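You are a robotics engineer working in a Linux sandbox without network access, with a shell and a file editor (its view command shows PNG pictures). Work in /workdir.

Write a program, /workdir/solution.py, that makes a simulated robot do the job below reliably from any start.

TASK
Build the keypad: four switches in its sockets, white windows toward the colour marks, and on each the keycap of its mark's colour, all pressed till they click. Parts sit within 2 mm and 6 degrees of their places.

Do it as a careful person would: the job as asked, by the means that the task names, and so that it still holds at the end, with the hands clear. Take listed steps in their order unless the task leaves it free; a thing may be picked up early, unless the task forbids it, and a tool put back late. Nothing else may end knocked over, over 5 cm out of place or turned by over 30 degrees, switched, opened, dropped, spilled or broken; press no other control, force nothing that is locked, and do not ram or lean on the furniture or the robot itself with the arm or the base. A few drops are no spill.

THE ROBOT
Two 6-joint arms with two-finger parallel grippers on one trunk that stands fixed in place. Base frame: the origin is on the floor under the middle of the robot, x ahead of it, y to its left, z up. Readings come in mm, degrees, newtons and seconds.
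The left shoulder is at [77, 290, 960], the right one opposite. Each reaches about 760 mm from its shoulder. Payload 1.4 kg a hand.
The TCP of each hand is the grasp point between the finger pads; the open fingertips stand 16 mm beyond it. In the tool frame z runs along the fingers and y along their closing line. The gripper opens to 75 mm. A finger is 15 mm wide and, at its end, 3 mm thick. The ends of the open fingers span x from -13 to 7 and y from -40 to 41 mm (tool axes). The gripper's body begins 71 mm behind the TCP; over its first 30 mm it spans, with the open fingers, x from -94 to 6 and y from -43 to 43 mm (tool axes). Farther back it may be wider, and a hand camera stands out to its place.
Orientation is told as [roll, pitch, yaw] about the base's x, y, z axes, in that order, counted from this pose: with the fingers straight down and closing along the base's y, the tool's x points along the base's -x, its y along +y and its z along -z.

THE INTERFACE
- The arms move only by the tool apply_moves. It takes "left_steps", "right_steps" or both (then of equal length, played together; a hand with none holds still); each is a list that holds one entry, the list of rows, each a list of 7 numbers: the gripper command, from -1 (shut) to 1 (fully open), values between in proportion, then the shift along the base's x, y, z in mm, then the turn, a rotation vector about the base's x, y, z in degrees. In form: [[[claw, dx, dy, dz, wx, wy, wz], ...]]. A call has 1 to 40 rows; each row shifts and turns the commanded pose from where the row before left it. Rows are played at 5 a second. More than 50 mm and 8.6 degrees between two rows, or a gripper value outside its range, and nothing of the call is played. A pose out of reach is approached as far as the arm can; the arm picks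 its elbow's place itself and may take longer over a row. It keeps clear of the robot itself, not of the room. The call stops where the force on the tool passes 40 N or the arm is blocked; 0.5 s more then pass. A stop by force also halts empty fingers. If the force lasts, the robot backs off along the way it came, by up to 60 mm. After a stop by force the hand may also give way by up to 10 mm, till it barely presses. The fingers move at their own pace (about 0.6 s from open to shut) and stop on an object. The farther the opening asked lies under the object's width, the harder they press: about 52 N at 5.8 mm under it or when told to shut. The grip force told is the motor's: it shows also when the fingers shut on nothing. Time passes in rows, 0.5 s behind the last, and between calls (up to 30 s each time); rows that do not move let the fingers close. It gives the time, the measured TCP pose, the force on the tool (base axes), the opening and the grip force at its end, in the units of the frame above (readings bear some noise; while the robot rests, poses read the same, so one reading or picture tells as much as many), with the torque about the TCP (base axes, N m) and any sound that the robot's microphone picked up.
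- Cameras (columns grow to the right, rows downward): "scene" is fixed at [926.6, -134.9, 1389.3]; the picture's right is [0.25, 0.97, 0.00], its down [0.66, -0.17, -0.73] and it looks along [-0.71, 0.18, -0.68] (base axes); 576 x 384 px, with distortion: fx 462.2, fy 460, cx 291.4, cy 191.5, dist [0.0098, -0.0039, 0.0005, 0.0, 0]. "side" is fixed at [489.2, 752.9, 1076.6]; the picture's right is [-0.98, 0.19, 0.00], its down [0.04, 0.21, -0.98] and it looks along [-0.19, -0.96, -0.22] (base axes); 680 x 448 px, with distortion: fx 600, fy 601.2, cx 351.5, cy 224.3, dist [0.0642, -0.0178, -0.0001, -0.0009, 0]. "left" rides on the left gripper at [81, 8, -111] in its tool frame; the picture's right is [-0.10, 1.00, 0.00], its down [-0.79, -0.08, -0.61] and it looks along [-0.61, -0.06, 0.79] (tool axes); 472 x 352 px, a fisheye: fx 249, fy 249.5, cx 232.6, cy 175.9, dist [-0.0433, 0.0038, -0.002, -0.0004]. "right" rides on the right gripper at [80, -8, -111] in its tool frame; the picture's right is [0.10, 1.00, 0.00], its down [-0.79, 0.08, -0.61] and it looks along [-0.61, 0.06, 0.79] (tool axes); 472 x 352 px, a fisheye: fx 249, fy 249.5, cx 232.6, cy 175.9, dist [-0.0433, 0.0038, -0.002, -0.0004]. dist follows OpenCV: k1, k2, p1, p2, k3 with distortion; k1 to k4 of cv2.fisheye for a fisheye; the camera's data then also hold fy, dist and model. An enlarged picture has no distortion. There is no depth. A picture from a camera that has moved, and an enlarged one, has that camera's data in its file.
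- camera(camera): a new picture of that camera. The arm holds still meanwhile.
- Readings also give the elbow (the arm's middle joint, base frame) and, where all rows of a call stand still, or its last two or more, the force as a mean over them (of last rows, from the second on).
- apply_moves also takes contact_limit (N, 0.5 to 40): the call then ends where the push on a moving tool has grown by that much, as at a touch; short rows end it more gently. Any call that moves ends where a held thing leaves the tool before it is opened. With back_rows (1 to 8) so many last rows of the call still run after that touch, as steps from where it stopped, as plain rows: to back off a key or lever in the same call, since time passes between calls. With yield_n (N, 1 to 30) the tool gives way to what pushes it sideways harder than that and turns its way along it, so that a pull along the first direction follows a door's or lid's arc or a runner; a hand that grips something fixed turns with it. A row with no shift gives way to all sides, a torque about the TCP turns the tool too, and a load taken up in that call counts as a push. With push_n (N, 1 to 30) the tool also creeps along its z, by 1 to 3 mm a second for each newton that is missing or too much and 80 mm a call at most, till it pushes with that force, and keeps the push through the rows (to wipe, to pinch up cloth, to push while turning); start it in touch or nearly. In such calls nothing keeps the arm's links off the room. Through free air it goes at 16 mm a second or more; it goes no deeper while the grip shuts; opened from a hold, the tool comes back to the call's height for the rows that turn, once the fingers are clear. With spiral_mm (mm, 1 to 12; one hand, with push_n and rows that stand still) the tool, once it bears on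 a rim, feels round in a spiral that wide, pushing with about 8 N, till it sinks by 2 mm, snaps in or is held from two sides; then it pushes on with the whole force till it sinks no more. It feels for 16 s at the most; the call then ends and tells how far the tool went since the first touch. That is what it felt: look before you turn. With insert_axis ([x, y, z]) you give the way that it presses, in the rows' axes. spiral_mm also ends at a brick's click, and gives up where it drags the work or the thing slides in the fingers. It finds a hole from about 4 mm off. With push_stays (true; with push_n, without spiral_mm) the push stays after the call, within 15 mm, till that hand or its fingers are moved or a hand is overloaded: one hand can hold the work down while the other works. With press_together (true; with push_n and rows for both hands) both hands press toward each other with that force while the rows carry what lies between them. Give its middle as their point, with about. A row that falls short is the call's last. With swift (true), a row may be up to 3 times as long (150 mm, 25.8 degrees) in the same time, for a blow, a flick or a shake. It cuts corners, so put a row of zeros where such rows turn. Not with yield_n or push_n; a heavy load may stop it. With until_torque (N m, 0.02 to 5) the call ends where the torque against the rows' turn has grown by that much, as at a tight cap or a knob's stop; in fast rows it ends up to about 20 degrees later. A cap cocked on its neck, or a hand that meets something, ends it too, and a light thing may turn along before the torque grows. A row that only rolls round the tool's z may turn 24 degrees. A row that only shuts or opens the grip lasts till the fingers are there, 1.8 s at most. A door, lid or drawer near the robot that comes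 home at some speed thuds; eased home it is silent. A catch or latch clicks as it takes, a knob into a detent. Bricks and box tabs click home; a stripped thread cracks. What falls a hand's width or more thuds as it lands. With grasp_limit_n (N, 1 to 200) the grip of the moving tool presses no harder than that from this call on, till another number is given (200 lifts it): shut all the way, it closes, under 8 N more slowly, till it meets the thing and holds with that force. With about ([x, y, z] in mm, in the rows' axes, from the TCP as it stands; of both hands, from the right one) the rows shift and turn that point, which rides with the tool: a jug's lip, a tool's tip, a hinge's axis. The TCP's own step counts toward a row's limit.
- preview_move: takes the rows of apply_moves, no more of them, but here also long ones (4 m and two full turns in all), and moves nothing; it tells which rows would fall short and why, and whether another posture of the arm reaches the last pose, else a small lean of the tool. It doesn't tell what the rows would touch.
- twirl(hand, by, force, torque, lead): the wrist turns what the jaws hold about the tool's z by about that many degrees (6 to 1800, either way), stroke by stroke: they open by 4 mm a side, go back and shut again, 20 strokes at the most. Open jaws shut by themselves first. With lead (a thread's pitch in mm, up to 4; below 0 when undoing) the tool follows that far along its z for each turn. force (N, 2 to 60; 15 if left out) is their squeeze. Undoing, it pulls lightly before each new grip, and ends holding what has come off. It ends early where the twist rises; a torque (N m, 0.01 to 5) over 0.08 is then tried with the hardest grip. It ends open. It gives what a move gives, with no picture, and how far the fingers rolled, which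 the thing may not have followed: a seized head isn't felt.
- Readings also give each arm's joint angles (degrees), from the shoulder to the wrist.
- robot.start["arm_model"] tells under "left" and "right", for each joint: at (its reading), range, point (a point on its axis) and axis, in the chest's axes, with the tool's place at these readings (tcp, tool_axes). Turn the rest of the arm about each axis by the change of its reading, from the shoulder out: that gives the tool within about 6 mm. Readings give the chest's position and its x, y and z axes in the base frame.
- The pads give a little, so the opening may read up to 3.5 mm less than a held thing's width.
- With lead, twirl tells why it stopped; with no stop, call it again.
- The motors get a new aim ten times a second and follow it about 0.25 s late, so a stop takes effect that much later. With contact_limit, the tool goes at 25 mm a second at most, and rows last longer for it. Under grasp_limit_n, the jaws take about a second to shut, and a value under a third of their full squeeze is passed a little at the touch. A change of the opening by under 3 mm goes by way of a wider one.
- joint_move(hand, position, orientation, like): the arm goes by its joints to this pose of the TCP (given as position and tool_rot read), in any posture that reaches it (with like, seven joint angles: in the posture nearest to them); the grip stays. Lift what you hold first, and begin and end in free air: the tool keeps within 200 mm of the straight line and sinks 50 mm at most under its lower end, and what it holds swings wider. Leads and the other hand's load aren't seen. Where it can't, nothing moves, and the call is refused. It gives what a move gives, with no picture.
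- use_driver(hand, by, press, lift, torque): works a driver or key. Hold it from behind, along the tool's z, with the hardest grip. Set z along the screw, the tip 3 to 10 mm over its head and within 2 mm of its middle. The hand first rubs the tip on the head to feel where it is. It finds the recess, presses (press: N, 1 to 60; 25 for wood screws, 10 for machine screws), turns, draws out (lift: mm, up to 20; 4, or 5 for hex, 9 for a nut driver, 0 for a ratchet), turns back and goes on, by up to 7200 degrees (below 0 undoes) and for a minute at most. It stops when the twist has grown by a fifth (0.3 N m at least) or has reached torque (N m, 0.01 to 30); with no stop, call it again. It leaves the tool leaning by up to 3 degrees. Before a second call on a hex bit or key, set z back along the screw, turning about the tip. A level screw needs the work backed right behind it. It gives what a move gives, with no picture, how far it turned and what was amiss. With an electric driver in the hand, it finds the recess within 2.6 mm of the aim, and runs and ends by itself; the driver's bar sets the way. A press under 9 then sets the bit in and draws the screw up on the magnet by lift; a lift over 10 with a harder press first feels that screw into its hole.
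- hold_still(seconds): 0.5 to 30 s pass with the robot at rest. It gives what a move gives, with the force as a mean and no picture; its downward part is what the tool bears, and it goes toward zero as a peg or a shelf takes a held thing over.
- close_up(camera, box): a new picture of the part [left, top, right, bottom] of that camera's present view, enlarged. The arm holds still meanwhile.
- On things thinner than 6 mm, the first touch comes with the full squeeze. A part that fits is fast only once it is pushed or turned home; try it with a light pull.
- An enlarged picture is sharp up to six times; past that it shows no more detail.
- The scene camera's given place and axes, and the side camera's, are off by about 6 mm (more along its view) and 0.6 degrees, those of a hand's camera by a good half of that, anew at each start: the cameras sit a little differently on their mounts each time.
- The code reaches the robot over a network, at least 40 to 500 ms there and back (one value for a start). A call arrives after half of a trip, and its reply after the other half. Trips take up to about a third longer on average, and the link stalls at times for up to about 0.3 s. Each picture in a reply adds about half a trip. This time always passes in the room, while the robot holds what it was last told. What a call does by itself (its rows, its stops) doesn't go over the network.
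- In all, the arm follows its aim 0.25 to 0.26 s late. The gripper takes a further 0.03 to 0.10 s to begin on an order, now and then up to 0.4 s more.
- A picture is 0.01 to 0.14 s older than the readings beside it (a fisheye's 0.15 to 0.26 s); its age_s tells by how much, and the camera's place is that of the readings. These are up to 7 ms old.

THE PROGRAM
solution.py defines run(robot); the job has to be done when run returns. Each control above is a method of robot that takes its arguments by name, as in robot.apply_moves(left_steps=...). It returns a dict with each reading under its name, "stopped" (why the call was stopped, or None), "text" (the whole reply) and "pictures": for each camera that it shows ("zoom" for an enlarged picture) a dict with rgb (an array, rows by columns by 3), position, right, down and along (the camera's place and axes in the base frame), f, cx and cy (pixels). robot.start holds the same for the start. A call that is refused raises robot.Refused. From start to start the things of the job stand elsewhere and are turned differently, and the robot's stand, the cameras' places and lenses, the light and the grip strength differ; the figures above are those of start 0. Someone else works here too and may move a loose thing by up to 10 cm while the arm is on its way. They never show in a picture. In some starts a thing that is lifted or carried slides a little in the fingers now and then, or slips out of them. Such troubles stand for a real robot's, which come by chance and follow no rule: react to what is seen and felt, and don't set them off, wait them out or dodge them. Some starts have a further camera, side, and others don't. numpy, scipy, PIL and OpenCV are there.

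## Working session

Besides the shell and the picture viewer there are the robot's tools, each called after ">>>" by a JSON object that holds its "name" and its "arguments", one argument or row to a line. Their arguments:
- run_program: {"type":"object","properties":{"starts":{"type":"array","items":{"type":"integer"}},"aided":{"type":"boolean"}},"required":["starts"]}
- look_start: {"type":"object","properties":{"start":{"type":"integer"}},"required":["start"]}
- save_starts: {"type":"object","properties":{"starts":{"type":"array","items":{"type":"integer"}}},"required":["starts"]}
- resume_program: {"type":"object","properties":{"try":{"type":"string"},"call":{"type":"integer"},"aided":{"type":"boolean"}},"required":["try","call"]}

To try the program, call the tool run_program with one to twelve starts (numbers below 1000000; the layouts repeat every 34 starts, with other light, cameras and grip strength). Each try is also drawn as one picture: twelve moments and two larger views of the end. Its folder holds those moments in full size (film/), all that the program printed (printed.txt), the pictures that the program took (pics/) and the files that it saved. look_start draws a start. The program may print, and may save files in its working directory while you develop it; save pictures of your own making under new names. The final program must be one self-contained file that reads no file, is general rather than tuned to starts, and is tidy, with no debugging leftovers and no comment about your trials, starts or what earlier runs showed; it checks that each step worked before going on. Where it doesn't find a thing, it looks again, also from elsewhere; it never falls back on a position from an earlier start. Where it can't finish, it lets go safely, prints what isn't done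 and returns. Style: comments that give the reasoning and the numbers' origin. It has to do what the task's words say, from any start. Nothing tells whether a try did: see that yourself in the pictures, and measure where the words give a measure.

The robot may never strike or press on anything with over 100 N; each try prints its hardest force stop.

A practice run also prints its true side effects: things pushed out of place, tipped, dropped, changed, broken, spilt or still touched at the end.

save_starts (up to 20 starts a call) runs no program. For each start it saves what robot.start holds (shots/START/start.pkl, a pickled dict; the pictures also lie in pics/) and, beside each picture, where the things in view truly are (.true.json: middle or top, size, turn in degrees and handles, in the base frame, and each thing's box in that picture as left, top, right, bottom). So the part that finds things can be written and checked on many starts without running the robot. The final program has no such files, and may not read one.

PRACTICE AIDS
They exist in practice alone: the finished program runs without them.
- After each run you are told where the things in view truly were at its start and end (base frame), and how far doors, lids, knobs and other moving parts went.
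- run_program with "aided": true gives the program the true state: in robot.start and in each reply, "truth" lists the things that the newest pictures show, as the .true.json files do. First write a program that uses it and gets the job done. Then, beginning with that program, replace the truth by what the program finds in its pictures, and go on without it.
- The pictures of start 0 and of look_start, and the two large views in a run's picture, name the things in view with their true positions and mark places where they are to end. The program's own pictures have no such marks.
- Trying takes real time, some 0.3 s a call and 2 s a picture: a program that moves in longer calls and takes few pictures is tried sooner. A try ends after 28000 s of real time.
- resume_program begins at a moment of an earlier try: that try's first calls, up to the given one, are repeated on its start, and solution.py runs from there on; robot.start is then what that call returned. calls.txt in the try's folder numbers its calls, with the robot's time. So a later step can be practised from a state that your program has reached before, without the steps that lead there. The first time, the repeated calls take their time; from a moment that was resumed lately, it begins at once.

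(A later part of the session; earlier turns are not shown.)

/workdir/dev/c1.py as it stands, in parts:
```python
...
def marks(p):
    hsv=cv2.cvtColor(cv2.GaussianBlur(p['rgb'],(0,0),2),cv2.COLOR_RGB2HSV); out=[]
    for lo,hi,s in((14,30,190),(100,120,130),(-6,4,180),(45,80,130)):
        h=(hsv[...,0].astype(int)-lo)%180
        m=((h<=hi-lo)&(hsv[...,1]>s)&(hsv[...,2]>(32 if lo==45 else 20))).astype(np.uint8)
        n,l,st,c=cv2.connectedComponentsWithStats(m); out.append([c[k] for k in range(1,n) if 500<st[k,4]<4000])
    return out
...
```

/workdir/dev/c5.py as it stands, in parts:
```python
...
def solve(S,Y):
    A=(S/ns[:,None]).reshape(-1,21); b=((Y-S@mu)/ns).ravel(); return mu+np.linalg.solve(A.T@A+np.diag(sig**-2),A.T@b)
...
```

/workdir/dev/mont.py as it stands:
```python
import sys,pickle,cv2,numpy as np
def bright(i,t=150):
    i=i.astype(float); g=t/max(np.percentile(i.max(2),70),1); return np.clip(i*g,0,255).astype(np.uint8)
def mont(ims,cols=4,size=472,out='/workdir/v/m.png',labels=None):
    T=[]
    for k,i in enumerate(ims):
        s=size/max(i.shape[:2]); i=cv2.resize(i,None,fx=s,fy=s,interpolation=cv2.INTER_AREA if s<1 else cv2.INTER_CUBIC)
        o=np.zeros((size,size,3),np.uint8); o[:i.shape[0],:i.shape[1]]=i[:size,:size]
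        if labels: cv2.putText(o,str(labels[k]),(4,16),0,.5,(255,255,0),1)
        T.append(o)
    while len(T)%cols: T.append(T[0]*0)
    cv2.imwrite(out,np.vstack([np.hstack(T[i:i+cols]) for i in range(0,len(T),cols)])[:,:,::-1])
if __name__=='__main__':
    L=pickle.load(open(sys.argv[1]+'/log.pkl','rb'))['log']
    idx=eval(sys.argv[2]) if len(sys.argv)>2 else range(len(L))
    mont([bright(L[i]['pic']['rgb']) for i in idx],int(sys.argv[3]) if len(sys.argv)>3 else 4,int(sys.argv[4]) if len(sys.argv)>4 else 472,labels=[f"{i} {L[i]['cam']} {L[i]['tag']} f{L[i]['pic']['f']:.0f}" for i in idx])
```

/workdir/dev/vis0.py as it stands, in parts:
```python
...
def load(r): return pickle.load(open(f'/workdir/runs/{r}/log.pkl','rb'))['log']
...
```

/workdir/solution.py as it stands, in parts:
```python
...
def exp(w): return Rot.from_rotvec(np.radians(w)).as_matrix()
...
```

```bash
mkdir -p /workdir/src; cd /workdir/src
cat > 1_pose.py <<'E'
"""Build the keypad: four switches into the sockets, then the four keycaps onto them.

The arms' readings are off by millimetres and degrees, more than a socket allows. So every
grasp and every insertion is steered by the camera on the hand: models of the fingers, the
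part and the case are fitted to the edges in enlarged pictures, and the hand moves by the
difference. Units are millimetres, degrees and newtons; a pose is a 4 x 4 matrix.
"""
from dataclasses import dataclass
from itertools import product

import cv2
import numpy as np
from numpy.linalg import inv, norm
from scipy.ndimage import gaussian_filter1d
from scipy.spatial import ConvexHull
from scipy.spatial.transform import Rotation


class Setback(Exception):
    """A step did not work; the message says what was seen or felt."""


# ------------------------------------------------------------------------------------ poses

def shift(x=0.0, y=0.0, z=0.0):
    pose = np.eye(4)
    pose[:3, 3] = x, y, z
    return pose


def turn(x=0.0, y=0.0, z=0.0):
    """The pose that turns by a rotation vector."""
    pose = np.eye(4)
    pose[:3, :3] = cv2.Rodrigues(np.radians([x, y, z]))[0]
    return pose


def place(pose):
    return pose[..., :3, 3]


def apply(pose, points):
    """Carry rows of points through a pose, or through a whole stack of poses."""
    return np.asarray(points, float) @ pose[..., :3, :3].swapaxes(-1, -2) + pose[..., None, :3, 3]


def nudge(pose, step):
    """Shift a pose by step[:3] and turn it about its own origin by step[3:], in outer axes."""
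    moved = turn(*step[3:]) @ pose
    moved[:3, 3] = place(pose) + step[:3]
    return moved


def gap(start, end):
    """The step with which nudge() takes one pose to the other."""
    rotation = Rotation.from_matrix(end[:3, :3] @ start[:3, :3].T)
    return np.r_[place(end) - place(start), np.degrees(rotation.as_rotvec())]


def heading(pose):
    return np.degrees(np.arctan2(pose[1, 0], pose[0, 0]))


def tilt(pose):
    return np.degrees(np.arccos(np.clip(pose[..., 2, 2], -1, 1)))

E
cat > 2_shapes.py <<'E'

# ----------------------------------------------------------------------------------- shapes
# Switches, caps and sockets are of the common MX kind. Sizes that this does not settle, and
# those of the fingers, were measured in enlarged pictures.

class Solid:
    """A convex piece of one colour."""

    def __init__(self, colour, *corners):
        self.colour = colour
        self.points = np.vstack(corners).astype(float)
        self.planes = np.unique(ConvexHull(self.points).equations.round(5), axis=0)


def ring(half_x, half_y, z, radius=0.0, x=0.0, y=0.0):
    """Points round a level rectangle with rounded corners."""
    angles = np.radians(np.add.outer([0, 90, 180, 270], [0, 30, 60, 90] if radius else [45]).ravel())
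    corners = np.repeat([[1, 1], [-1, 1], [-1, -1], [1, -1]], len(angles) // 4, axis=0)
    flat = corners * [half_x - radius, half_y - radius] + radius * np.c_[np.cos(angles), np.sin(angles)]
    return np.c_[flat + [x, y], np.full(len(angles), z)]


def patch(colour, half_x, half_y, radius, x, y):
    return Solid(colour, ring(half_x, half_y, 0, radius, x, y), ring(half_x, half_y, 0.01, radius, x, y))


def placed(solids, pose):
    return [(solid, pose) for solid in solids]


HUES = ("yellow", "blue", "red", "green")

# The case's origin is the middle of its top; x runs along the row, y toward the marks.
CASE_HEIGHT = 18.0
KEY_X = (np.arange(4) - 1.5) * 19.05
SOCKET_Y, MARK_Y = -6.68, 13.77


def case_shape(marks):
    solids = [Solid("case", ring(49.6, 23.6, 0, 4), ring(50, 24, -0.4, 4), ring(50, 24, -17, 4))]
    for x, colour in zip(KEY_X, marks):
        solids += [patch("socket", 7.04, 7.04, 0, x, SOCKET_Y), patch(colour, 7.04, 5.52, 2, x, MARK_Y)]
    return solids


# A switch's origin is under its flange, which ends on the case's top; its window faces +y.
SWITCH_SHAPE = [
    Solid("housing", ring(5.85, 5.85, -5, 0.5), ring(6.85, 6.85, -4, 0.8), ring(6.85, 6.85, 0, 0.8)),
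    Solid("housing", ring(7.78, 7.78, 0, 0.8), ring(7.78, 7.78, 1.1, 0.8)),
    Solid("housing", ring(7.09, 7.09, 1, 1), ring(7.02, 7.02, 4.46, 1), ring(6.24, 6.24, 6.6, 1)),
    Solid("housing", ring(1.2, 1.2, -8.2, 1.2), ring(1.95, 1.95, -7.3, 1.95), ring(1.95, 1.95, -5, 1.95)),
    Solid("window", ring(4.1, 1.78, 6.68, y=5.4), ring(4.1, 0.1, 2.69, y=7.08)),
    Solid("stem", ring(3.55, 2.63, 6.6), ring(3.55, 2.63, 6.92)),
    Solid("stem", ring(2.05, 0.6, 6.92), ring(2.05, 0.6, 10.33)),
    Solid("stem", ring(0.6, 2.05, 6.92), ring(0.6, 2.05, 10.33)),
]


def cap_shape(colour):
    """A cap's origin is the middle of its lower rim."""
    return [Solid(colour, ring(9, 9, 0, 1), ring(8.87, 8.87, 4.33, 1.25), ring(8.05, 8.05, 8.85, 1.5))]


# The hand's own frame has its origin between the fingertips and z up along the fingers, which
# close along y. The camera stands out toward -x, the fingers widen toward +x.
TOOL_IN_HAND = shift(z=16) @ turn(y=180)


def finger_shape(opening):
    """The lower 32 mm of both fingers, and above them a rough bound of what else they hide."""
    sections = [(0, -4.6, 5, 2.44, 0.3), (0.4, -5.6, 6.2, 3.09, 1), (1.6, -6, 7.8, 3.34, 1.24), (32, -6, 36, 8.74, 1.24)]
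    blade = [(x, y, z) for z, front, back, thick, r in sections
             for x, y in ((back, 1.2), (back, thick), (front, 1.2), (front, thick - r),
                          (front + 0.3 * r, thick - 0.3 * r), (front + r, thick))]
    pad = [(x, y, z) for y in (0, 1.3) for x, z in ((-5.1, 0.4), (6, 0.4), (32.5, 32), (-5.1, 32))]
    root = [(x, y, z) for z, back, thick in ((28, 34, 9.4), (76, 94, 34)) for x in (-7, back) for y in (-1, thick)]
    return [Solid(colour, (np.array(points) + [0, opening / 2, 0]) * [1, side, 1])
            for side in (1, -1) for colour, points in (("finger", blade), ("finger", pad), ("hidden", root))]

E
cat > 3_picture.py <<'E'

# --------------------------------------------------------------------------------- pictures
# Colours are given as multiples of the table's RGB in the same picture, which takes out the
# exposure and the colour cast.
COLOURS = {
    "table": (1, 1, 1), "case": (0.82, 0.95, 1), "socket": (0.15, 0.28, 0.19), "housing": (0.2, 0.2, 0.21),
    "window": (1.07, 1.27, 1.33), "stem": (0.78, 0.41, 0.12), "finger": (0.34, 0.38, 0.4),
    "yellow": (1.13, 1.08, 0.23), "blue": (0.26, 0.56, 1.08), "red": (0.91, 0.31, 0.29), "green": (0.27, 0.82, 0.47),
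}
TABLE_TINT = np.array([0.22, -0.15])  # log(R/G) and log(B/G) of the pink top, as a first guess


def colour_features(rgb):
    """Brightness and two tints, each in units of its spread over a shaded surface."""
    logs = np.log(np.asarray(rgb, np.float32) + 0.08)
    red, green, blue = np.moveaxis(logs, -1, 0)
    return np.stack([logs.mean(-1) / 0.35, (red - green) / 0.17, (blue - green) / 0.2], -1)


def mismatch(features, colour):
    return np.log1p(((features - colour_features(COLOURS[colour])) ** 2).sum(-1) / 3)


def edge_filter(inside, outside):
    """RGB weights that step by 1 across the edge between two colours, and how plain that edge is."""
    a, b = np.array(COLOURS[inside]), np.array(COLOURS[outside])
    weights = a - b
    if outside in ("table", "case") and inside in HUES + ("case",):
        weights = a - b * (a @ b) / (b @ b)  # blind to shadows on the ground beside the thing
    strength = weights @ (a - b)
    return np.r_[weights / strength, min(1, 2 * np.sqrt(strength))]


@dataclass
class Fit:
    pose: np.ndarray
    share: float        # of the visible outline, the part that lies on an edge of the picture
    spread: np.ndarray  # covariance of the pose, as a step for nudge()


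class Picture:
    """An enlarged picture, which has no distortion, taken from a known pose."""

    def __init__(self, data, pose, fingers, tint):
        self.pose, self.fingers = pose, fingers
        self.to_camera = inv(pose)
        self.focal, self.centre = data["f"], np.array([data["cx"], data["cy"]])
        rgb = cv2.GaussianBlur(data["rgb"].astype(np.float32), (0, 0), 0.7)
        self.size = np.array(rgb.shape[1::-1])
        samples = cv2.blur(rgb, (6, 6))[::6, ::6].reshape(-1, 3) + 1
        samples = samples[samples[:, 1] > 0.4 * np.percentile(samples[:, 1], 90)]
        tints = np.log(samples[:, [0, 2]] / samples[:, [1]])
        for _ in range(3):  # the grey case lies 0.15 from the table's tint, so half of that parts them
            distance = norm(tints - tint, axis=1)
            on_table = distance <= max(0.08, np.percentile(distance, 2))
            tint = np.median(tints[on_table], axis=0)
        self.tint = tint
        self.image = rgb / (np.median(samples[on_table, 1]) * np.exp([tint[0], 0, tint[1]])).astype(np.float32)

    def project(self, points):
        local = apply(self.to_camera, points)
        return local[..., :2] / np.maximum(local[..., 2:], 1) * self.focal + self.centre

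    def shows(self, pixels, border=6):
        return ((pixels > border) & (pixels < self.size - 1 - border)).all(-1)

    def sample(self, pixels):
        return cv2.remap(self.image, pixels.astype(np.float32), None, cv2.INTER_LINEAR, borderMode=cv2.BORDER_REPLICATE)

    def cast(self, scene, pixels):
        """For each pixel, the index of the nearest (solid, pose) of the scene there, or -1."""
        rays = np.c_[(pixels - self.centre) / self.focal, np.ones(len(pixels))]
        nearest, which = np.full(len(rays), np.inf), np.full(len(rays), -1)
        for index, (solid, pose) in enumerate(scene):
            corners = self.project(apply(pose, solid.points))
            near = np.flatnonzero(((pixels >= corners.min(0)) & (pixels <= corners.max(0))).all(1))
            if len(near):
                local = self.to_camera @ pose
                normals = solid.planes[:, :3] @ local[:3, :3].T
                slope = rays[near] @ normals.T
                depth = (normals @ place(local) - solid.planes[:, 3]) / np.where(slope == 0, 1e-9, slope)
                enter, leave = np.where(slope < 0, depth, 0).max(1), np.where(slope >= 0, depth, np.inf).min(1)
                hit = (enter < leave) & (enter < nearest[near])
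                nearest[near[hit]], which[near[hit]] = enter[hit], index
        return which

    def labels(self, scene, pixels):
        """The colour that the scene should show at each pixel."""
        names = np.array([solid.colour for solid, _ in scene] + ["table"])
        return names[self.cast(scene, pixels.reshape(-1, 2))].reshape(pixels.shape[:-1])

    def outline(self, solids, pose, others):
        """Points 3 px apart where a solid should meet another colour, their normals, and the filters."""
        scene = placed(solids, pose) + self.fingers + list(others)
        points, normals, owners = [], [], []
        for index, solid in enumerate(solids):
            corners = apply(pose, solid.points)
            pixels = self.project(corners)
            first = cv2.convexHull(pixels.astype(np.float32), returnPoints=False)[:, 0]
            second = np.roll(first, -1)
            sides = pixels[second] - pixels[first]
            lengths = norm(sides, axis=1) + 1e-9
            ends = np.r_[0, np.cumsum(lengths)]
            along = np.arange(1.5, min(ends[-1], 4000), 3)
            side = np.searchsorted(ends, along) - 1
            part = ((along - ends[side]) / lengths[side])[:, None]
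            on_side = corners[first[side]] * (1 - part) + corners[second[side]] * part
            # Blur rounds sharp corners off, so the 2 px next to them are left out.
            sharp = (np.roll(sides, 1, 0) * sides).sum(1) < 0.6 * lengths * np.roll(lengths, 1)
            keep = ~(sharp[side] & (along - ends[side] < 2) | np.roll(sharp, -1)[side] & (ends[side + 1] - along < 2))
            if solid.colour == "socket":  # the far rim has the pale inner wall under it and shows no clean edge
                outward = np.cross(corners[second[side]] - corners[first[side]], pose[:3, 2])
                outward *= np.sign((outward * (on_side - corners.mean(0))).sum(1, keepdims=True))
                sight = place(self.pose) - on_side
                keep &= (outward * sight).sum(1) > -0.03 * norm(outward, axis=1) * sight[:, 2]
            points.append(on_side[keep])
            normals.append((sides[side, ::-1] * [1, -1] / lengths[side, None])[keep])
            owners.append(np.full(keep.sum(), index))
        points, normals, owners = map(np.concatenate, (points, normals, owners))
        pixels = self.project(points)
        probes = pixels + normals * np.array([-0.3, -2.5, 0.7, 3])[:, None, None]
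        hits = self.cast(scene, probes.reshape(-1, 2)).reshape(4, -1)
        inside, deep, outside, far = np.array([solid.colour for solid, _ in scene] + ["table"])[hits]
        clean = ((hits[0] == owners) & (deep == inside) & (outside != inside) & (far == outside)
                 & (inside != "hidden") & (outside != "hidden") & self.shows(pixels))
        pairs = list(zip(inside[clean], outside[clean]))
        filters = {pair: edge_filter(*pair) for pair in set(pairs)}
        return points[clean], normals[clean], np.array([filters[pair] for pair in pairs])

    def edges(self, pixels, normals, filters, reach):
        """How far along each normal the picture's edge lies, and a weight from 0 to 1."""
        offsets = np.arange(-reach - 3, reach + 3.01, 0.5)
        lines = pixels[:, None] + normals[:, None] * offsets[:, None]
        sideways = (normals[:, ::-1] * [1, -1])[:, None]
        profiles = sum(self.sample(lines + k * sideways) for k in (-1, 0, 1)) / 3
        steps = -2 * gaussian_filter1d((profiles * filters[:, None, :3]).sum(-1), 1.6, axis=1, order=1)[:, 5:-5]
        offsets, rows = offsets[5:-5], np.arange(len(pixels))
        best = (steps * np.exp(-0.5 * (offsets / reach) ** 2))[:, 1:-1].argmax(1) + 1
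        for _ in range(2):  # climb to the true peak, which the preference for near edges has shifted
            climb = (steps[rows, best + 1] > steps[rows, best]) * 1 - (steps[rows, best - 1] > steps[rows, best])
            best = np.clip(best + climb, 1, len(offsets) - 2)
        before, peak, after = (steps[rows, best + k] for k in (-1, 0, 1))
        between = np.clip(0.5 * (before - after) / np.minimum(before - 2 * peak + after, -1e-6), -1, 1)
        weights = np.clip(peak / 0.12, 0, 1) ** 2 * (peak >= np.maximum(before, after))
        return offsets[best] + 0.5 * between, weights

    def fit(self, solids, expected, slack, others=(), start=None, axes=None, reaches=(8, 6, 4, 3, 2, 2)):
        """Lay the solids' outline on the picture's edges.

        slack is how far the pose may plausibly lie from the expected one: three shifts and
        three turns, along the axes of the pose `axes` or else the base's.
        """
        frame = np.kron(np.eye(2), np.eye(3) if axes is None else axes[:3, :3])
        stiffness = frame @ np.diag(1 / np.square(slack)) @ frame.T
        pose = expected if start is None else start
        for reach in reaches:
            points, normals, filters = self.outline(solids, pose, others)
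            if len(points) < 20:
                return Fit(pose, 0, inv(stiffness))
            offsets, weights = self.edges(self.project(points), normals, filters, reach)
            local = apply(self.to_camera, points)
            per_mm = np.c_[normals, -(normals * local[:, :2]).sum(1) / local[:, 2]] * self.focal / local[:, 2:]
            per_mm = per_mm @ self.to_camera[:3, :3]
            slopes = np.c_[per_mm, np.radians(np.cross(points - place(pose), per_mm))]
            step, strain = np.zeros(6), stiffness @ gap(expected, pose)
            for _ in range(5):  # least squares that ever less heed the points which disagree
                misses = offsets - slopes @ step
                heed = weights * filters[:, 3] / (1 + (4 * misses / reach) ** 2) / (reach / 2) ** 2
                information = slopes.T * heed @ slopes + stiffness
                step = np.linalg.solve(information, slopes.T @ (heed * offsets) - strain)
            pose = nudge(pose, step)
        on_edge = (abs(offsets - slopes @ step) < 1.2) & (weights > 0.15)
        return Fit(pose, np.average(on_edge, weights=filters[:, 3]), inv(information))

    def slide(self, solids, poses, reach, others=()):
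        """Slide each pose across the view, by up to reach, to where its colours suit the picture best.

        Returns (score, pose) pairs, the best first. The score is what a pixel of the thing gains
        on average over being taken for background: about 1 for the thing, under 0 for bare table.
        """
        per_mm = self.focal / apply(self.to_camera, [place(poses[0])])[0, 2]
        cell = int(np.clip(per_mm / 2, 2, 5))  # pixels are pooled to about half a millimetre
        columns, rows = self.size // cell

        def grid(low, high):
            return (np.stack(np.meshgrid(*map(np.arange, low, high)), -1) + 0.5) * cell - 0.5

        pooled = cv2.resize(self.image[:rows * cell, :columns * cell], (columns, rows), interpolation=cv2.INTER_AREA)
        features = colour_features(pooled)
        free = self.cast(self.fingers + list(others), grid((0, 0), (columns, rows)).reshape(-1, 2)) < 0
        background = np.minimum(mismatch(features, "table"), 1.2)
        cells = int(reach * per_mm / cell)
        border = cells + 60
        gains = {colour: np.pad((background - mismatch(features, colour)) * free.reshape(rows, columns), border)
                 for colour in {solid.colour for solid in solids} - {"hidden"}}
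        found = []
        for pose in poses:
            pixels = self.project(apply(pose, np.vstack([solid.points for solid in solids]))) // cell
            low, high = (np.clip(edge, -60, [columns + 59, rows + 59]).astype(int) for edge in (pixels.min(0), pixels.max(0)))
            labels = self.labels(placed(solids, pose), grid(low, high + 1))
            (left, top), (right, bottom) = low + border - cells, high + border + cells + 1
            scores = sum(cv2.matchTemplate(gain[top:bottom, left:right].astype(np.float32),
                                           (labels == colour).astype(np.float32), cv2.TM_CCORR)
                         for colour, gain in gains.items())
            _, score, _, corner = cv2.minMaxLoc(scores)
            across = self.pose[:3, :2] @ (np.array(corner) - cells) * cell / per_mm
            found.append((score / max(1, np.isin(labels, list(gains)).sum()), shift(*across) @ pose))
        return sorted(found, key=lambda pair: -pair[0])

E
cat > 4_arm.py <<'E'

# ------------------------------------------------------------------------------------- arms

class Kinematics:
    """One arm's six joints, from robot.start["arm_model"]."""

    # From the same model: where the wrist's two last axes cross in the hand's frame, the links
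    # from the base axis outward, and the elbow's reading when the arm is straight.
    WRIST = np.array([44.2, 0, 182.2])
    SHOULDER_OUT, UPPER_ARM, FOREARM, WRIST_LINK, STRAIGHT = 20, 263.9, 252.2, 74, 13.74

    def __init__(self, start, name):
        model, chest = start["arm_model"][name], np.array(start["chest position"])
        moving = [0, 1, 3, 4, 5, 6]  # the third reading belongs to no joint
        self.side = 1 if name == "left" else -1
        self.rest, self.limits = np.array(model["at"])[moving], np.array(model["range"])[moving]
        self.points, self.axes = np.array(model["point"])[moving] + chest, np.array(model["axis"])[moving]
        self.foot = np.r_[self.points[0, :2], self.points[1, 2]]
        tool = shift(*(model["tcp"] + chest))
        tool[:3, :3] = Rotation.from_matrix(np.transpose(model["tool_axes"])).as_matrix()
        self.rest_pose = tool @ inv(TOOL_IN_HAND)

    def chain(self, angles):
        """The joints' axes, points on them, and the hand's pose at these joint angles."""
        pose, axes, points = np.eye(4), [], []
        for axis, point, angle in zip(self.axes, self.points, angles - self.rest):
            axes.append(pose[:3, :3] @ axis)
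            points.append(apply(pose, [point])[0])
            pose = pose @ shift(*point) @ turn(*axis * angle) @ shift(*-point)
        return np.array(axes), np.array(points), pose @ self.rest_pose

    def angles(self, poses):
        """Joint angles, elbow up, for a pose or a stack of poses; the arm is straight for those too far."""
        x, y, z = np.moveaxis(poses[..., :3, :3] @ self.WRIST + place(poses) - self.foot, -1, 0)
        azimuth = np.arctan2(y, x)
        cos, sin = np.cos(azimuth)[..., None], np.sin(azimuth)[..., None]
        out = cos * poses[..., 0, :3] + sin * poses[..., 1, :3]
        across = cos * poses[..., 1, :3] - sin * poses[..., 0, :3]
        up = poses[..., 2, :3]
        lean, sway = np.arctan2(-out[..., 2], up[..., 2]), np.arcsin(np.clip(-across[..., 2], -1, 1))
        roll = np.arctan2(np.cos(sway) * across[..., 0] + np.sin(sway) * (np.cos(lean) * up[..., 0] - np.sin(lean) * out[..., 0]),
                          np.cos(lean) * out[..., 0] + np.sin(lean) * up[..., 0])
        radius = np.hypot(x, y) - self.SHOULDER_OUT - self.WRIST_LINK * np.sin(lean)
        height = z + self.WRIST_LINK * np.cos(lean)
        a, b, span = self.UPPER_ARM, self.FOREARM, np.hypot(radius, height)
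        bend = np.arccos(np.clip((span ** 2 - a * a - b * b) / (2 * a * b), -1, 1))
        shoulder = np.degrees(np.arctan2(radius, height) - np.arctan2(b * np.sin(bend), a + b * np.cos(bend)))
        elbow = np.degrees(bend) + self.STRAIGHT
        return np.stack([-self.side * np.degrees(azimuth), shoulder, elbow, 180 - np.degrees(lean) - shoulder - elbow,
                         90 + self.side * np.degrees(sway), self.side * np.degrees(roll)], -1)

    def margin(self, poses):
        """Degrees left to the nearest joint limit. A nearly straight elbow counts as one."""
        angles = self.angles(poses)
        room = np.minimum(angles - self.limits[:, 0], self.limits[:, 1] - angles).min(-1)
        return np.minimum(room, (angles[..., 2] - self.STRAIGHT - 14) / 2)

    def error_slopes(self, pose):
        """How the hand's true pose (a step for nudge) changes with each term of Calibration."""
        axes, points, _ = self.chain(self.angles(pose))
        # Rough masses (kg) with their places, each borne by the joints up to the given one.
        masses = [(1.2, points[1:3].mean(0), 1), (0.9, points[2:4].mean(0), 2), (0.4, points[4], 3),
                  (0.9, apply(pose, [[35, 0, 116]])[0], 5)]
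        torques = np.array([sum(axes[j] @ np.cross(at - points[j], [0, 0, -9.81e-3 * kg])
                                for kg, at, last in masses if j <= last) for j in range(6)])

        def about(axes, points):
            return np.c_[np.radians(np.cross(axes, place(pose) - points)), axes]

        joints = about(axes, points)
        return np.vstack([joints, (joints * torques[:, None])[1:5], about(np.eye(3)[:2], points[0]),
                          np.eye(3, 6), np.kron(np.eye(2), pose[:3, :3].T)]).T


class Calibration:
    """A Kalman filter for how far the hands truly lie from their readings, fed by views of the case.

    Each arm has 21 terms: 6 joint offsets, 4 joints' sag (degrees per N m), its base's tilt (2) and
    shift (3), and a shift and turn of the hand (6). The last 4 terms are the case's x, y, z and heading.
    Means and spreads were fitted to views of the case from many postures.
    """

    MEAN = [0] * 6 + [0.01, 0.14, 0.38, 0.65] + [0, -0.66] + [0] * 9
    SPREAD = [0.7, 0.7, 0.7, 2, 1.2, 2.5] + [0.08, 0.12, 0.25, 0.3] + [0.6, 0.6, 5, 2.5, 2] + [0.5] * 3 + [0.35] * 3
    NOISE = [0.8, 0.8, 0.6, 0.25, 0.25, 0.2]  # what these terms leave unexplained in one view
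    TERMS = {"left": slice(0, 21), "right": slice(21, 42)}
    FIRST_HEIGHT = 750  # a work bench's usual height; the first views of the case put it right

    def __init__(self):
        self.state = np.r_[self.MEAN, self.MEAN, 0, 0, self.FIRST_HEIGHT + CASE_HEIGHT, 0]
        self.spread = np.diag(np.r_[self.SPREAD, self.SPREAD, 500, 500, 15, 180] ** 2)

    @property
    def table(self):
        return self.state[-2] - CASE_HEIGHT

    def error(self, arm, reading):
        return arm.joints.error_slopes(reading) @ self.state[self.TERMS[arm.name]]

    def loosen_case(self, millimetres):
        """The case may have slid or turned on the table."""
        self.spread[[-4, -3, -1], [-4, -3, -1]] += millimetres ** 2

    def learn(self, arm, seen):
        """Take in a Fit of the case, made with the hand's pose as believed so far."""
        case = shift(*self.state[-4:-1]) @ turn(z=self.state[-1])
        surprise = gap(case, seen.pose)
        surprise[3:] = *gap(turn(z=heading(seen.pose)), seen.pose)[3:5], (heading(seen.pose) - self.state[-1] + 180) % 360 - 180
        hand = arm.joints.error_slopes(arm.reading)
        lever = np.radians(np.cross(hand[3:].T, place(seen.pose) - place(arm.pose))).T
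        slopes = np.zeros((6, len(self.state)))
        slopes[:, self.TERMS[arm.name]] = -np.vstack([hand[:3] + lever, hand[3:]])
        slopes[[0, 1, 2, 5], [-4, -3, -2, -1]] = 1
        noise = np.diag(np.square(self.NOISE)) + seen.spread
        if surprise @ inv(slopes @ self.spread @ slopes.T + noise) @ surprise > 30:  # far beyond chance for 6 numbers
            self.loosen_case(100)
        gain = self.spread @ slopes.T @ inv(slopes @ self.spread @ slopes.T + noise)
        self.state += gain @ surprise
        self.spread -= gain @ slopes @ self.spread


class Arm:
    """Moves one hand and takes its pictures. `reading` is the hand's pose as read, `pose` as believed."""

    # The hand's lowest corners at any pitch: fingertips, gripper body and camera.
    CORNERS = np.array([[-6, 0, 0], [6, 0, 0], [94, 43, 87], [94, -43, 87], [-100, 25, 116], [-100, -25, 116]])
    CRUISE = 55  # over the table: clears the finished keypad (34 mm) with a switch hanging from the fingers

    def __init__(self, robot, name, calibration):
        self.robot, self.name, self.calibration = robot, name, calibration
        self.joints = Kinematics(robot.start, name)
        self.lens = robot.start["pictures"][name]
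        self.tint = TABLE_TINT
        self.claw = 1.0
        self.take(robot.start)
        camera = shift(*self.lens["position"])
        camera[:3, :3] = Rotation.from_matrix(np.transpose([self.lens[key] for key in ("right", "down", "along")])).as_matrix()
        self.given_mount = self.mount = inv(self.reading) @ camera

    def take(self, reply):
        self.reply = reply
        self.opening = reply[self.name + "_opening"]
        self.force = np.array(reply[self.name + "_ft_force"])
        self.reading = shift(*reply[self.name + "_position"])
        self.reading[:3, :3] = Rotation.from_euler("xyz", reply[self.name + "_tool_rot"], degrees=True).as_matrix()
        self.reading = self.reading @ shift(z=-16)

    @property
    def pose(self):
        return nudge(self.reading, self.calibration.error(self, self.reading))

    def reading_for(self, pose):
        reading = pose
        for _ in range(3):
            reading = nudge(pose, -self.calibration.error(self, reading))
        return reading

    def play(self, readings, stride=30, rest=1, **options):
        """Run through these poses, counted from where the hand is read to be; False if stopped."""
        rows, tool = [], self.reading @ TOOL_IN_HAND
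        for reading in readings:
            step = gap(tool, reading @ TOOL_IN_HAND)
            count = int(np.ceil(max(norm(step[:3]) / stride, norm(step[3:]) / 8, 1)))
            rows += [[self.claw, *map(float, step / count)]] * count
            tool = reading @ TOOL_IN_HAND
        rows += [[self.claw, 0, 0, 0, 0, 0, 0]] * rest
        for first in range(0, len(rows), 40):
            self.take(self.robot.apply_moves(**{self.name + "_steps": [rows[first:first + 40]]}, **options))
            if self.reply["stopped"]:
                return False
        return True

    def set_opening(self, millimetres, **options):
        self.claw = min(1.0, millimetres / 37.5 - 1)
        self.play([], rest=6 if options else 3, **options)

    def move(self, pose, within=1.0, tries=5, **options):
        """Go straight to a pose. Friction leaves the joints short, so the remainder is sent again."""
        goal = self.reading_for(pose)
        for _ in range(tries):
            if not self.play([goal], **options):
                return False
            miss = gap(self.reading, goal)
            if norm(miss[:3]) < within and norm(miss[3:]) < max(within, 0.4):
                break
        return True

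    def travel(self, pose):
        """Go far, joint by joint so that the wrist never winds the wrong way, and clear of the table."""
        floor = self.calibration.table + self.CRUISE
        ends = []
        for end in (self.pose, pose):
            ends.append(self.reading_for(shift(z=max(0, floor - apply(end, self.CORNERS)[:, 2].min())) @ end))
        first, last = self.joints.angles(np.array(ends))
        lowest = min(apply(end, self.CORNERS)[:, 2].min() for end in ends)
        path = [ends[0]]
        for angles in np.linspace(first, last, int(abs(last - first).max() / 6) + 2)[1:-1]:
            while apply(self.joints.chain(angles)[2], self.CORNERS)[:, 2].min() < lowest - 2:
                angles += [0, -0.3, 0, 0.3 * (angles[3] < 85), 0, 0]  # raise the shoulder, keep the hand's lean
            path.append(self.joints.chain(angles)[2])
        if not (self.play(path + [ends[1]]) and self.move(pose, within=2.5, stride=15)):
            raise Setback(f"the {self.name} arm was stopped on its way: {self.reply['stopped']}")

    def park(self):
        self.travel(shift(290, 320 * self.joints.side, self.calibration.table + 210))

    def look(self, points):
        """An enlarged picture that takes in these points, as far as the camera sees them."""
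        lens, pose = self.lens, self.pose
        local = apply(inv(pose @ self.mount), points)
        matrix = np.array([[lens["f"], 0, lens["cx"]], [0, lens["fy"], lens["cy"]], [0, 0, 1]])
        rays = local[None, :, :2] / np.maximum(local[:, 2:], 1)
        pixels = cv2.fisheye.distortPoints(rays, matrix, np.array(lens["dist"], float))[0]
        size = np.array(lens["rgb"].shape[1::-1])
        low, high = np.clip(pixels.min(0), 0, size), np.clip(pixels.max(0), 0, size)
        half = np.clip((high - low).max() / 2, size[0] / 12, size[1] / 2)  # past six times nothing is gained
        middle = np.clip((low + high) / 2, half, size - half)
        box = [int(round(edge)) for edge in (*(middle - half), *(middle + half))]
        data = self.robot.close_up(camera=self.name, box=box)["pictures"]["zoom"]
        return Picture(data, pose @ self.mount, placed(finger_shape(self.opening), pose), self.tint)

    def find_fingertips(self):
        """Measure where the camera truly sits on the hand, by the open fingertips before the table."""
        fingers, pose = finger_shape(self.opening), self.pose
        half = self.opening / 2 + 11
        picture = self.look(apply(pose, [[-6, -half, -6], [-6, half, -6], [-6, 0, 22]]))
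        picture.fingers = []
        tips = [Solid("finger", solid.points * [1, 1, 0.5]) for solid in fingers if solid.colour == "finger"]
        start = picture.slide(fingers, [pose], 6)[0][1]
        seen = picture.fit(fingers, pose, [5, 5, 5, 0.3, 0.3, 0.3], start=start, reaches=(16, 12, 8, 6, 4, 3, 2, 2))
        if seen.share > 0.7:
            self.mount = inv(seen.pose) @ picture.pose
        return seen.share > 0.7

E
cat > ../dev/build.py <<'E'
"""build.py [extra files]: concatenates src modules (+ extras) into solution.py"""
import sys,glob,os
src=sorted(glob.glob('/workdir/src/[0-9]*.py'))
t=''.join(open(f).read() for f in src)+''.join('\n'+open('/workdir/dev/'+f).read() for f in sys.argv[1:])
compile(t,'solution.py','exec'); open('/workdir/solution.py','w').write(t.rstrip('\n')+'\n')
print(len(t.splitlines()),'lines')
E
cat > ../dev/lib.py <<'E'
import glob,pickle,sys
for _f in sorted(glob.glob('/workdir/src/[0-9]*.py')): exec(compile(open(_f).read(),_f,'exec'))
np.set_printoptions(precision=2,suppress=True,linewidth=170)
from mont import mont,bright
lay=pickle.load(open('/workdir/dev/lay.pkl','rb'))
def start(s): return pickle.load(open(f'/workdir/shots/{s}/start.pkl','rb'))
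def draw(p,items,k=1.,others=()):
    im=np.clip(p.image*[170,125,110],0,255).astype(np.uint8); im=cv2.resize(im,None,fx=k,fy=k,interpolation=cv2.INTER_CUBIC)
    for i,(solids,pose) in enumerate(items):
        oth=[q for j,(a,b) in enumerate(items) if j!=i for q in placed(a,b)]+list(others)
        P,N,F=p.outline(solids,pose,oth)
        if not len(P): continue
        uv=p.project(P); off,w=p.edges(uv,N,F,2)
        for u,r,ww in zip(uv,off,w): cv2.circle(im,tuple(np.round((u+.5)*k-.5).astype(int)),int(k>1.5),(0,255,255) if abs(r)<1.2 and ww>.15 else (255,0,255),-1)
    return im
E
cd ../dev; cat > t.py <<'E'
from lib import *
import time
class Fake:
    def __init__(s,st): s.start=st
    def close_up(s,**k): return {'pictures':{'zoom':s.pic}}
ims=[]
for s in (0,2,5,9):
    L=pickle.load(open(f'../runs/007_start{s}/log.pkl','rb'))['log']; rb=Fake(start(s)); cal=Calibration()
    arms={h:Arm(rb,h,cal) for h in('left','right')}
    for h,a in arms.items():
        e=[e for e in L if e['cam']==h and e['tag']=='fingers'][1]; a.take(e['read']); rb.pic=e['pic']
        ok=a.find_fingertips(); print(s,h,ok,gap(a.given_mount,a.mount), a.joints.angles(a.reading)-np.array(e['read'][h+'_joint angles'])[[0,1,3,4,5,6]])
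    t=lay[s][0]; C=shift(*t['centre'])@shift(z=9)@turn(z=t['yaw']+180); shape=case_shape(HUES); n=0
    for e in L:
        if e['tag']!='case': continue
        a=arms[e['cam']]; a.take(e['read']); rb.pic=e['pic']; p=a.look(apply(C,[[0,0,0]])); t0=time.time()
        sc,M=p.slide(shape,[C],30)[0]; f=p.fit(shape,C,[10,10,10,3,3,5],start=M,reaches=(12,8,6,4,3,2,2))
        if n%3==0 or f.share<.6: print(e['cam'],'%.2f %.2f'%(sc,f.share),gap(shift(*cal.state[-4:-1])@turn(z=cal.state[-1]),f.pose),np.sqrt(np.diag(f.spread)),'%.1fs'%(time.time()-t0))
        if f.share>.5: cal.learn(a,f); C=shift(*cal.state[-4:-1])@turn(z=cal.state[-1])
        n+=1
    print(cal.state[-4:],t['centre'],t['yaw']+180)
E
python3 t.py
```

```text
0 left True [-0.35 -0.54  1.53  0.16  0.07  0.02] [-0.02  0.08 -0.17  0.09 -0.08 -0.02]
0 right False [0. 0. 0. 0. 0. 0.] [-0.02  0.15 -0.24  0.06 -0.02 -0.02]
left 0.16 0.90 [426.81 -43.21  -2.38   1.18   1.85   7.86] [0.11 0.01 0.1  0.06 0.05 0.03] 0.1s
left 0.19 0.97 [-1.12 -0.92 -0.    0.09  0.25 -0.15] [0.04 0.03 0.11 0.14 0.13 0.04] 0.1s
left 0.33 0.92 [0.37 0.31 0.19 0.3  0.02 0.04] [0.06 0.04 0.13 0.14 0.12 0.06] 0.1s
right -0.09 0.92 [-9.11  3.48  7.56  1.83 -0.76 -1.82] [0.02 0.05 0.1  0.11 0.15 0.06] 0.1s
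right -0.09 0.93 [-0.93 -0.81  0.98  0.45 -0.28 -0.02] [0.02 0.05 0.13 0.19 0.18 0.07] 0.1s
right 0.19 0.90 [-3.35 -1.39 -1.32  0.21 -0.06 -0.1 ] [0.05 0.06 0.1  0.12 0.08 0.06] 0.1s
[429.67 -52.19 771.04   8.45] [431.0, -49.0, 759.0] 9.0
2 left False [0. 0. 0. 0. 0. 0.] [ 0.07  0.04 -0.02  0.08 -0.02 -0.03]
2 right True [-4.97 -0.58  2.12  0.36 -0.01  0.17] [-0.03  0.06 -0.07  0.12  0.    0.07]
left 0.22 0.93 [466.96  15.83   4.25  -1.94   3.35 143.63] [0.15 0.03 0.11 0.11 0.09 0.07] 0.1s
left 0.22 0.81 [ 0.71  2.44 -0.76  0.45  0.22  0.17] [0.11 0.11 0.07 0.05 0.04 0.04] 0.1s
left 0.12 0.98 [ 2.44  4.27  1.85  0.24 -0.35 -0.11] [0.04 0.06 0.08 0.11 0.12 0.1 ] 0.1s
right 0.21 0.98 [ 2.73  2.69  2.14  1.3  -0.11 -2.27] [0.05 0.13 0.14 0.14 0.15 0.11] 0.1s
right 0.31 0.93 [ 1.78 -2.22 -0.37 -0.7   0.15 -0.26] [0.04 0.03 0.1  0.16 0.16 0.04] 0.1s
right 0.22 0.93 [-1.05  0.47  0.31  0.1   0.01  0.07] [0.1  0.07 0.1  0.06 0.07 0.03] 0.1s
[457.31  21.19 771.26 143.04] [464.0, 18.0, 759.0] 143.0
5 left True [ 0.45 -0.33 -0.04 -0.03  0.03  0.17] [-0.03  0.04 -0.02  0.07  0.   -0.03]
5 right True [ 0.19  2.02 -3.33  0.04 -0.01 -0.11] [ 0.04  0.08 -0.12  0.02  0.   -0.06]
left 0.25 0.99 [443.35  14.58  -3.48   1.79   1.81  77.49] [0.12 0.03 0.1  0.1  0.1  0.11] 0.1s
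left 0.02 0.93 [-0.02  0.1  -0.03 -0.08  0.17  0.01] [0.1  0.09 0.17 0.1  0.14 0.06] 0.1s
left 0.22 0.97 [-1.28 -1.59  0.11  0.28 -0.12 -0.19] [0.04 0.02 0.12 0.17 0.21 0.06] 0.1s
right 0.28 0.99 [-9.59 -4.16 -5.24 -0.64  0.85  3.73] [0.06 0.05 0.11 0.1  0.1  0.05] 0.1s
right 0.36 0.98 [-0.07  0.53  0.2   0.24  0.39  0.04] [0.04 0.08 0.12 0.09 0.09 0.03] 0.1s
right 0.32 0.93 [-0.6   1.04 -0.21  0.21  0.03  0.07] [0.02 0.07 0.09 0.08 0.13 0.04] 0.1s
[451.94   6.7  772.78  76.12] [444.0, 7.0, 759.0] 76.0
9 left True [-0.41 -1.6   2.93  0.04 -0.17  0.48] [ 0.05  0.1  -0.12 -0.01  0.    0.05]
9 right True [ 0.83 -1.05 -1.98 -0.3  -0.34  0.25] [-0.01  0.13 -0.23  0.14  0.01 -0.01]
left 0.17 0.98 [512.93  51.96  -0.63   1.14   1.44 100.52] [0.15 0.03 0.12 0.11 0.11 0.12] 0.1s
left 0.30 0.92 [-0.69 -0.97  0.04 -0.08  0.37 -0.32] [0.07 0.06 0.13 0.12 0.16 0.07] 0.1s
left 0.26 0.96 [-0.22 -1.16  0.69 -0.    0.1  -0.21] [0.03 0.08 0.09 0.08 0.09 0.04] 0.1s
right 0.12 0.98 [-5.34  0.54  1.18  0.97 -1.02 -1.12] [0.17 0.03 0.11 0.1  0.1  0.14] 0.1s
right 0.14 0.94 [-1.19  0.38 -0.97 -0.43  0.22  0.03] [0.02 0.13 0.07 0.04 0.05 0.03] 0.1s
right 0.34 0.98 [ 0.35 -0.55 -0.24  0.31  0.6  -0.09] [0.03 0.03 0.12 0.22 0.17 0.05] 0.1s
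[515.53  48.76 770.5   99.51] [516.0, 49.0, 759.0] 100.0
```

```bash
cd /workdir/dev; cat > t.py <<'E'
from lib import *
class Fake:
    def __init__(s,st): s.start=st
    def close_up(s,**k): return {'pictures':{'zoom':s.pic}}
ims=[]
for s,h in ((0,'right'),(2,'left'),(5,'left')):
    L=pickle.load(open(f'../runs/007_start{s}/log.pkl','rb'))['log']; rb=Fake(start(s)); cal=Calibration()
    a=Arm(rb,h,cal)
    for e in [e for e in L if e['cam']==h and e['tag']=='fingers']:
        a.take(e['read']); rb.pic=e['pic']; p=a.look([[0,0,0]]); p.fingers=[]; F=finger_shape(a.opening)
        sc,st=p.slide(F,[a.pose],6)[0]; f=p.fit(F,a.pose,[5,5,5,.3,.3,.3],start=st,reaches=(16,12,8,6,4,3,2,2)); print(s,h,a.opening,sc,f.share,gap(a.pose,st),gap(a.pose,f.pose))
        ims.append(draw(p,[(F,f.pose)]))
mont(ims,3,400)
E
python3 t.py
```

```text
0 right 74.9 0.5592111788097262 0.5113636363636364 [1.22 1.57 1.36 0.   0.   0.  ] [-0.67 -0.15  3.04  0.05  0.08 -0.13]
0 right 30.1 0.8109375875056004 0.49615384615384617 [1.6  0.77 1.36 0.   0.   0.  ] [-0.5  -0.71  3.06  0.18 -0.   -0.27]
0 right 4.5 0.8076791352311455 0.7773584905660378 [ 1.27 -0.33  0.78  0.    0.    0.  ] [-1.28 -1.61  4.88 -0.05  0.18 -0.15]
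2 left 75.0 1.0028751987012028 0.8728323699421965 [ 3.55 -0.73  2.71  0.    0.    0.  ] [ 3.17 -0.85 -1.66 -0.27  0.16  0.27]
2 left 30.6 0.44238251288843355 0.6016260162601627 [ 2.76 -0.84  2.19  0.    0.    0.  ] [ 3.32 -0.85 -1.93 -0.38  0.18  0.14]
2 left 3.1 0.7916935128225407 0.8609865470852018 [ 3.41 -0.71  2.59  0.    0.    0.  ] [ 4.32 -1.41 -3.8  -0.3   0.27  0.19]
5 left 75.1 1.0303715600751093 0.896551724137931 [ 0.32 -0.15  0.27  0.    0.    0.  ] [-0.14  0.1  -0.41  0.09 -0.03 -0.16]
5 left 30.3 0.7920430501302084 0.7519083969465649 [0. 0. 0. 0. 0. 0.] [-0.33  0.28  0.08  0.02 -0.04 -0.18]
5 left 4.8 0.9452991871427001 0.9314516129032258 [ 3.5  -1.22  2.83  0.    0.    0.  ] [ 0.66 -0.22 -1.92  0.08 -0.12 -0.03]
```

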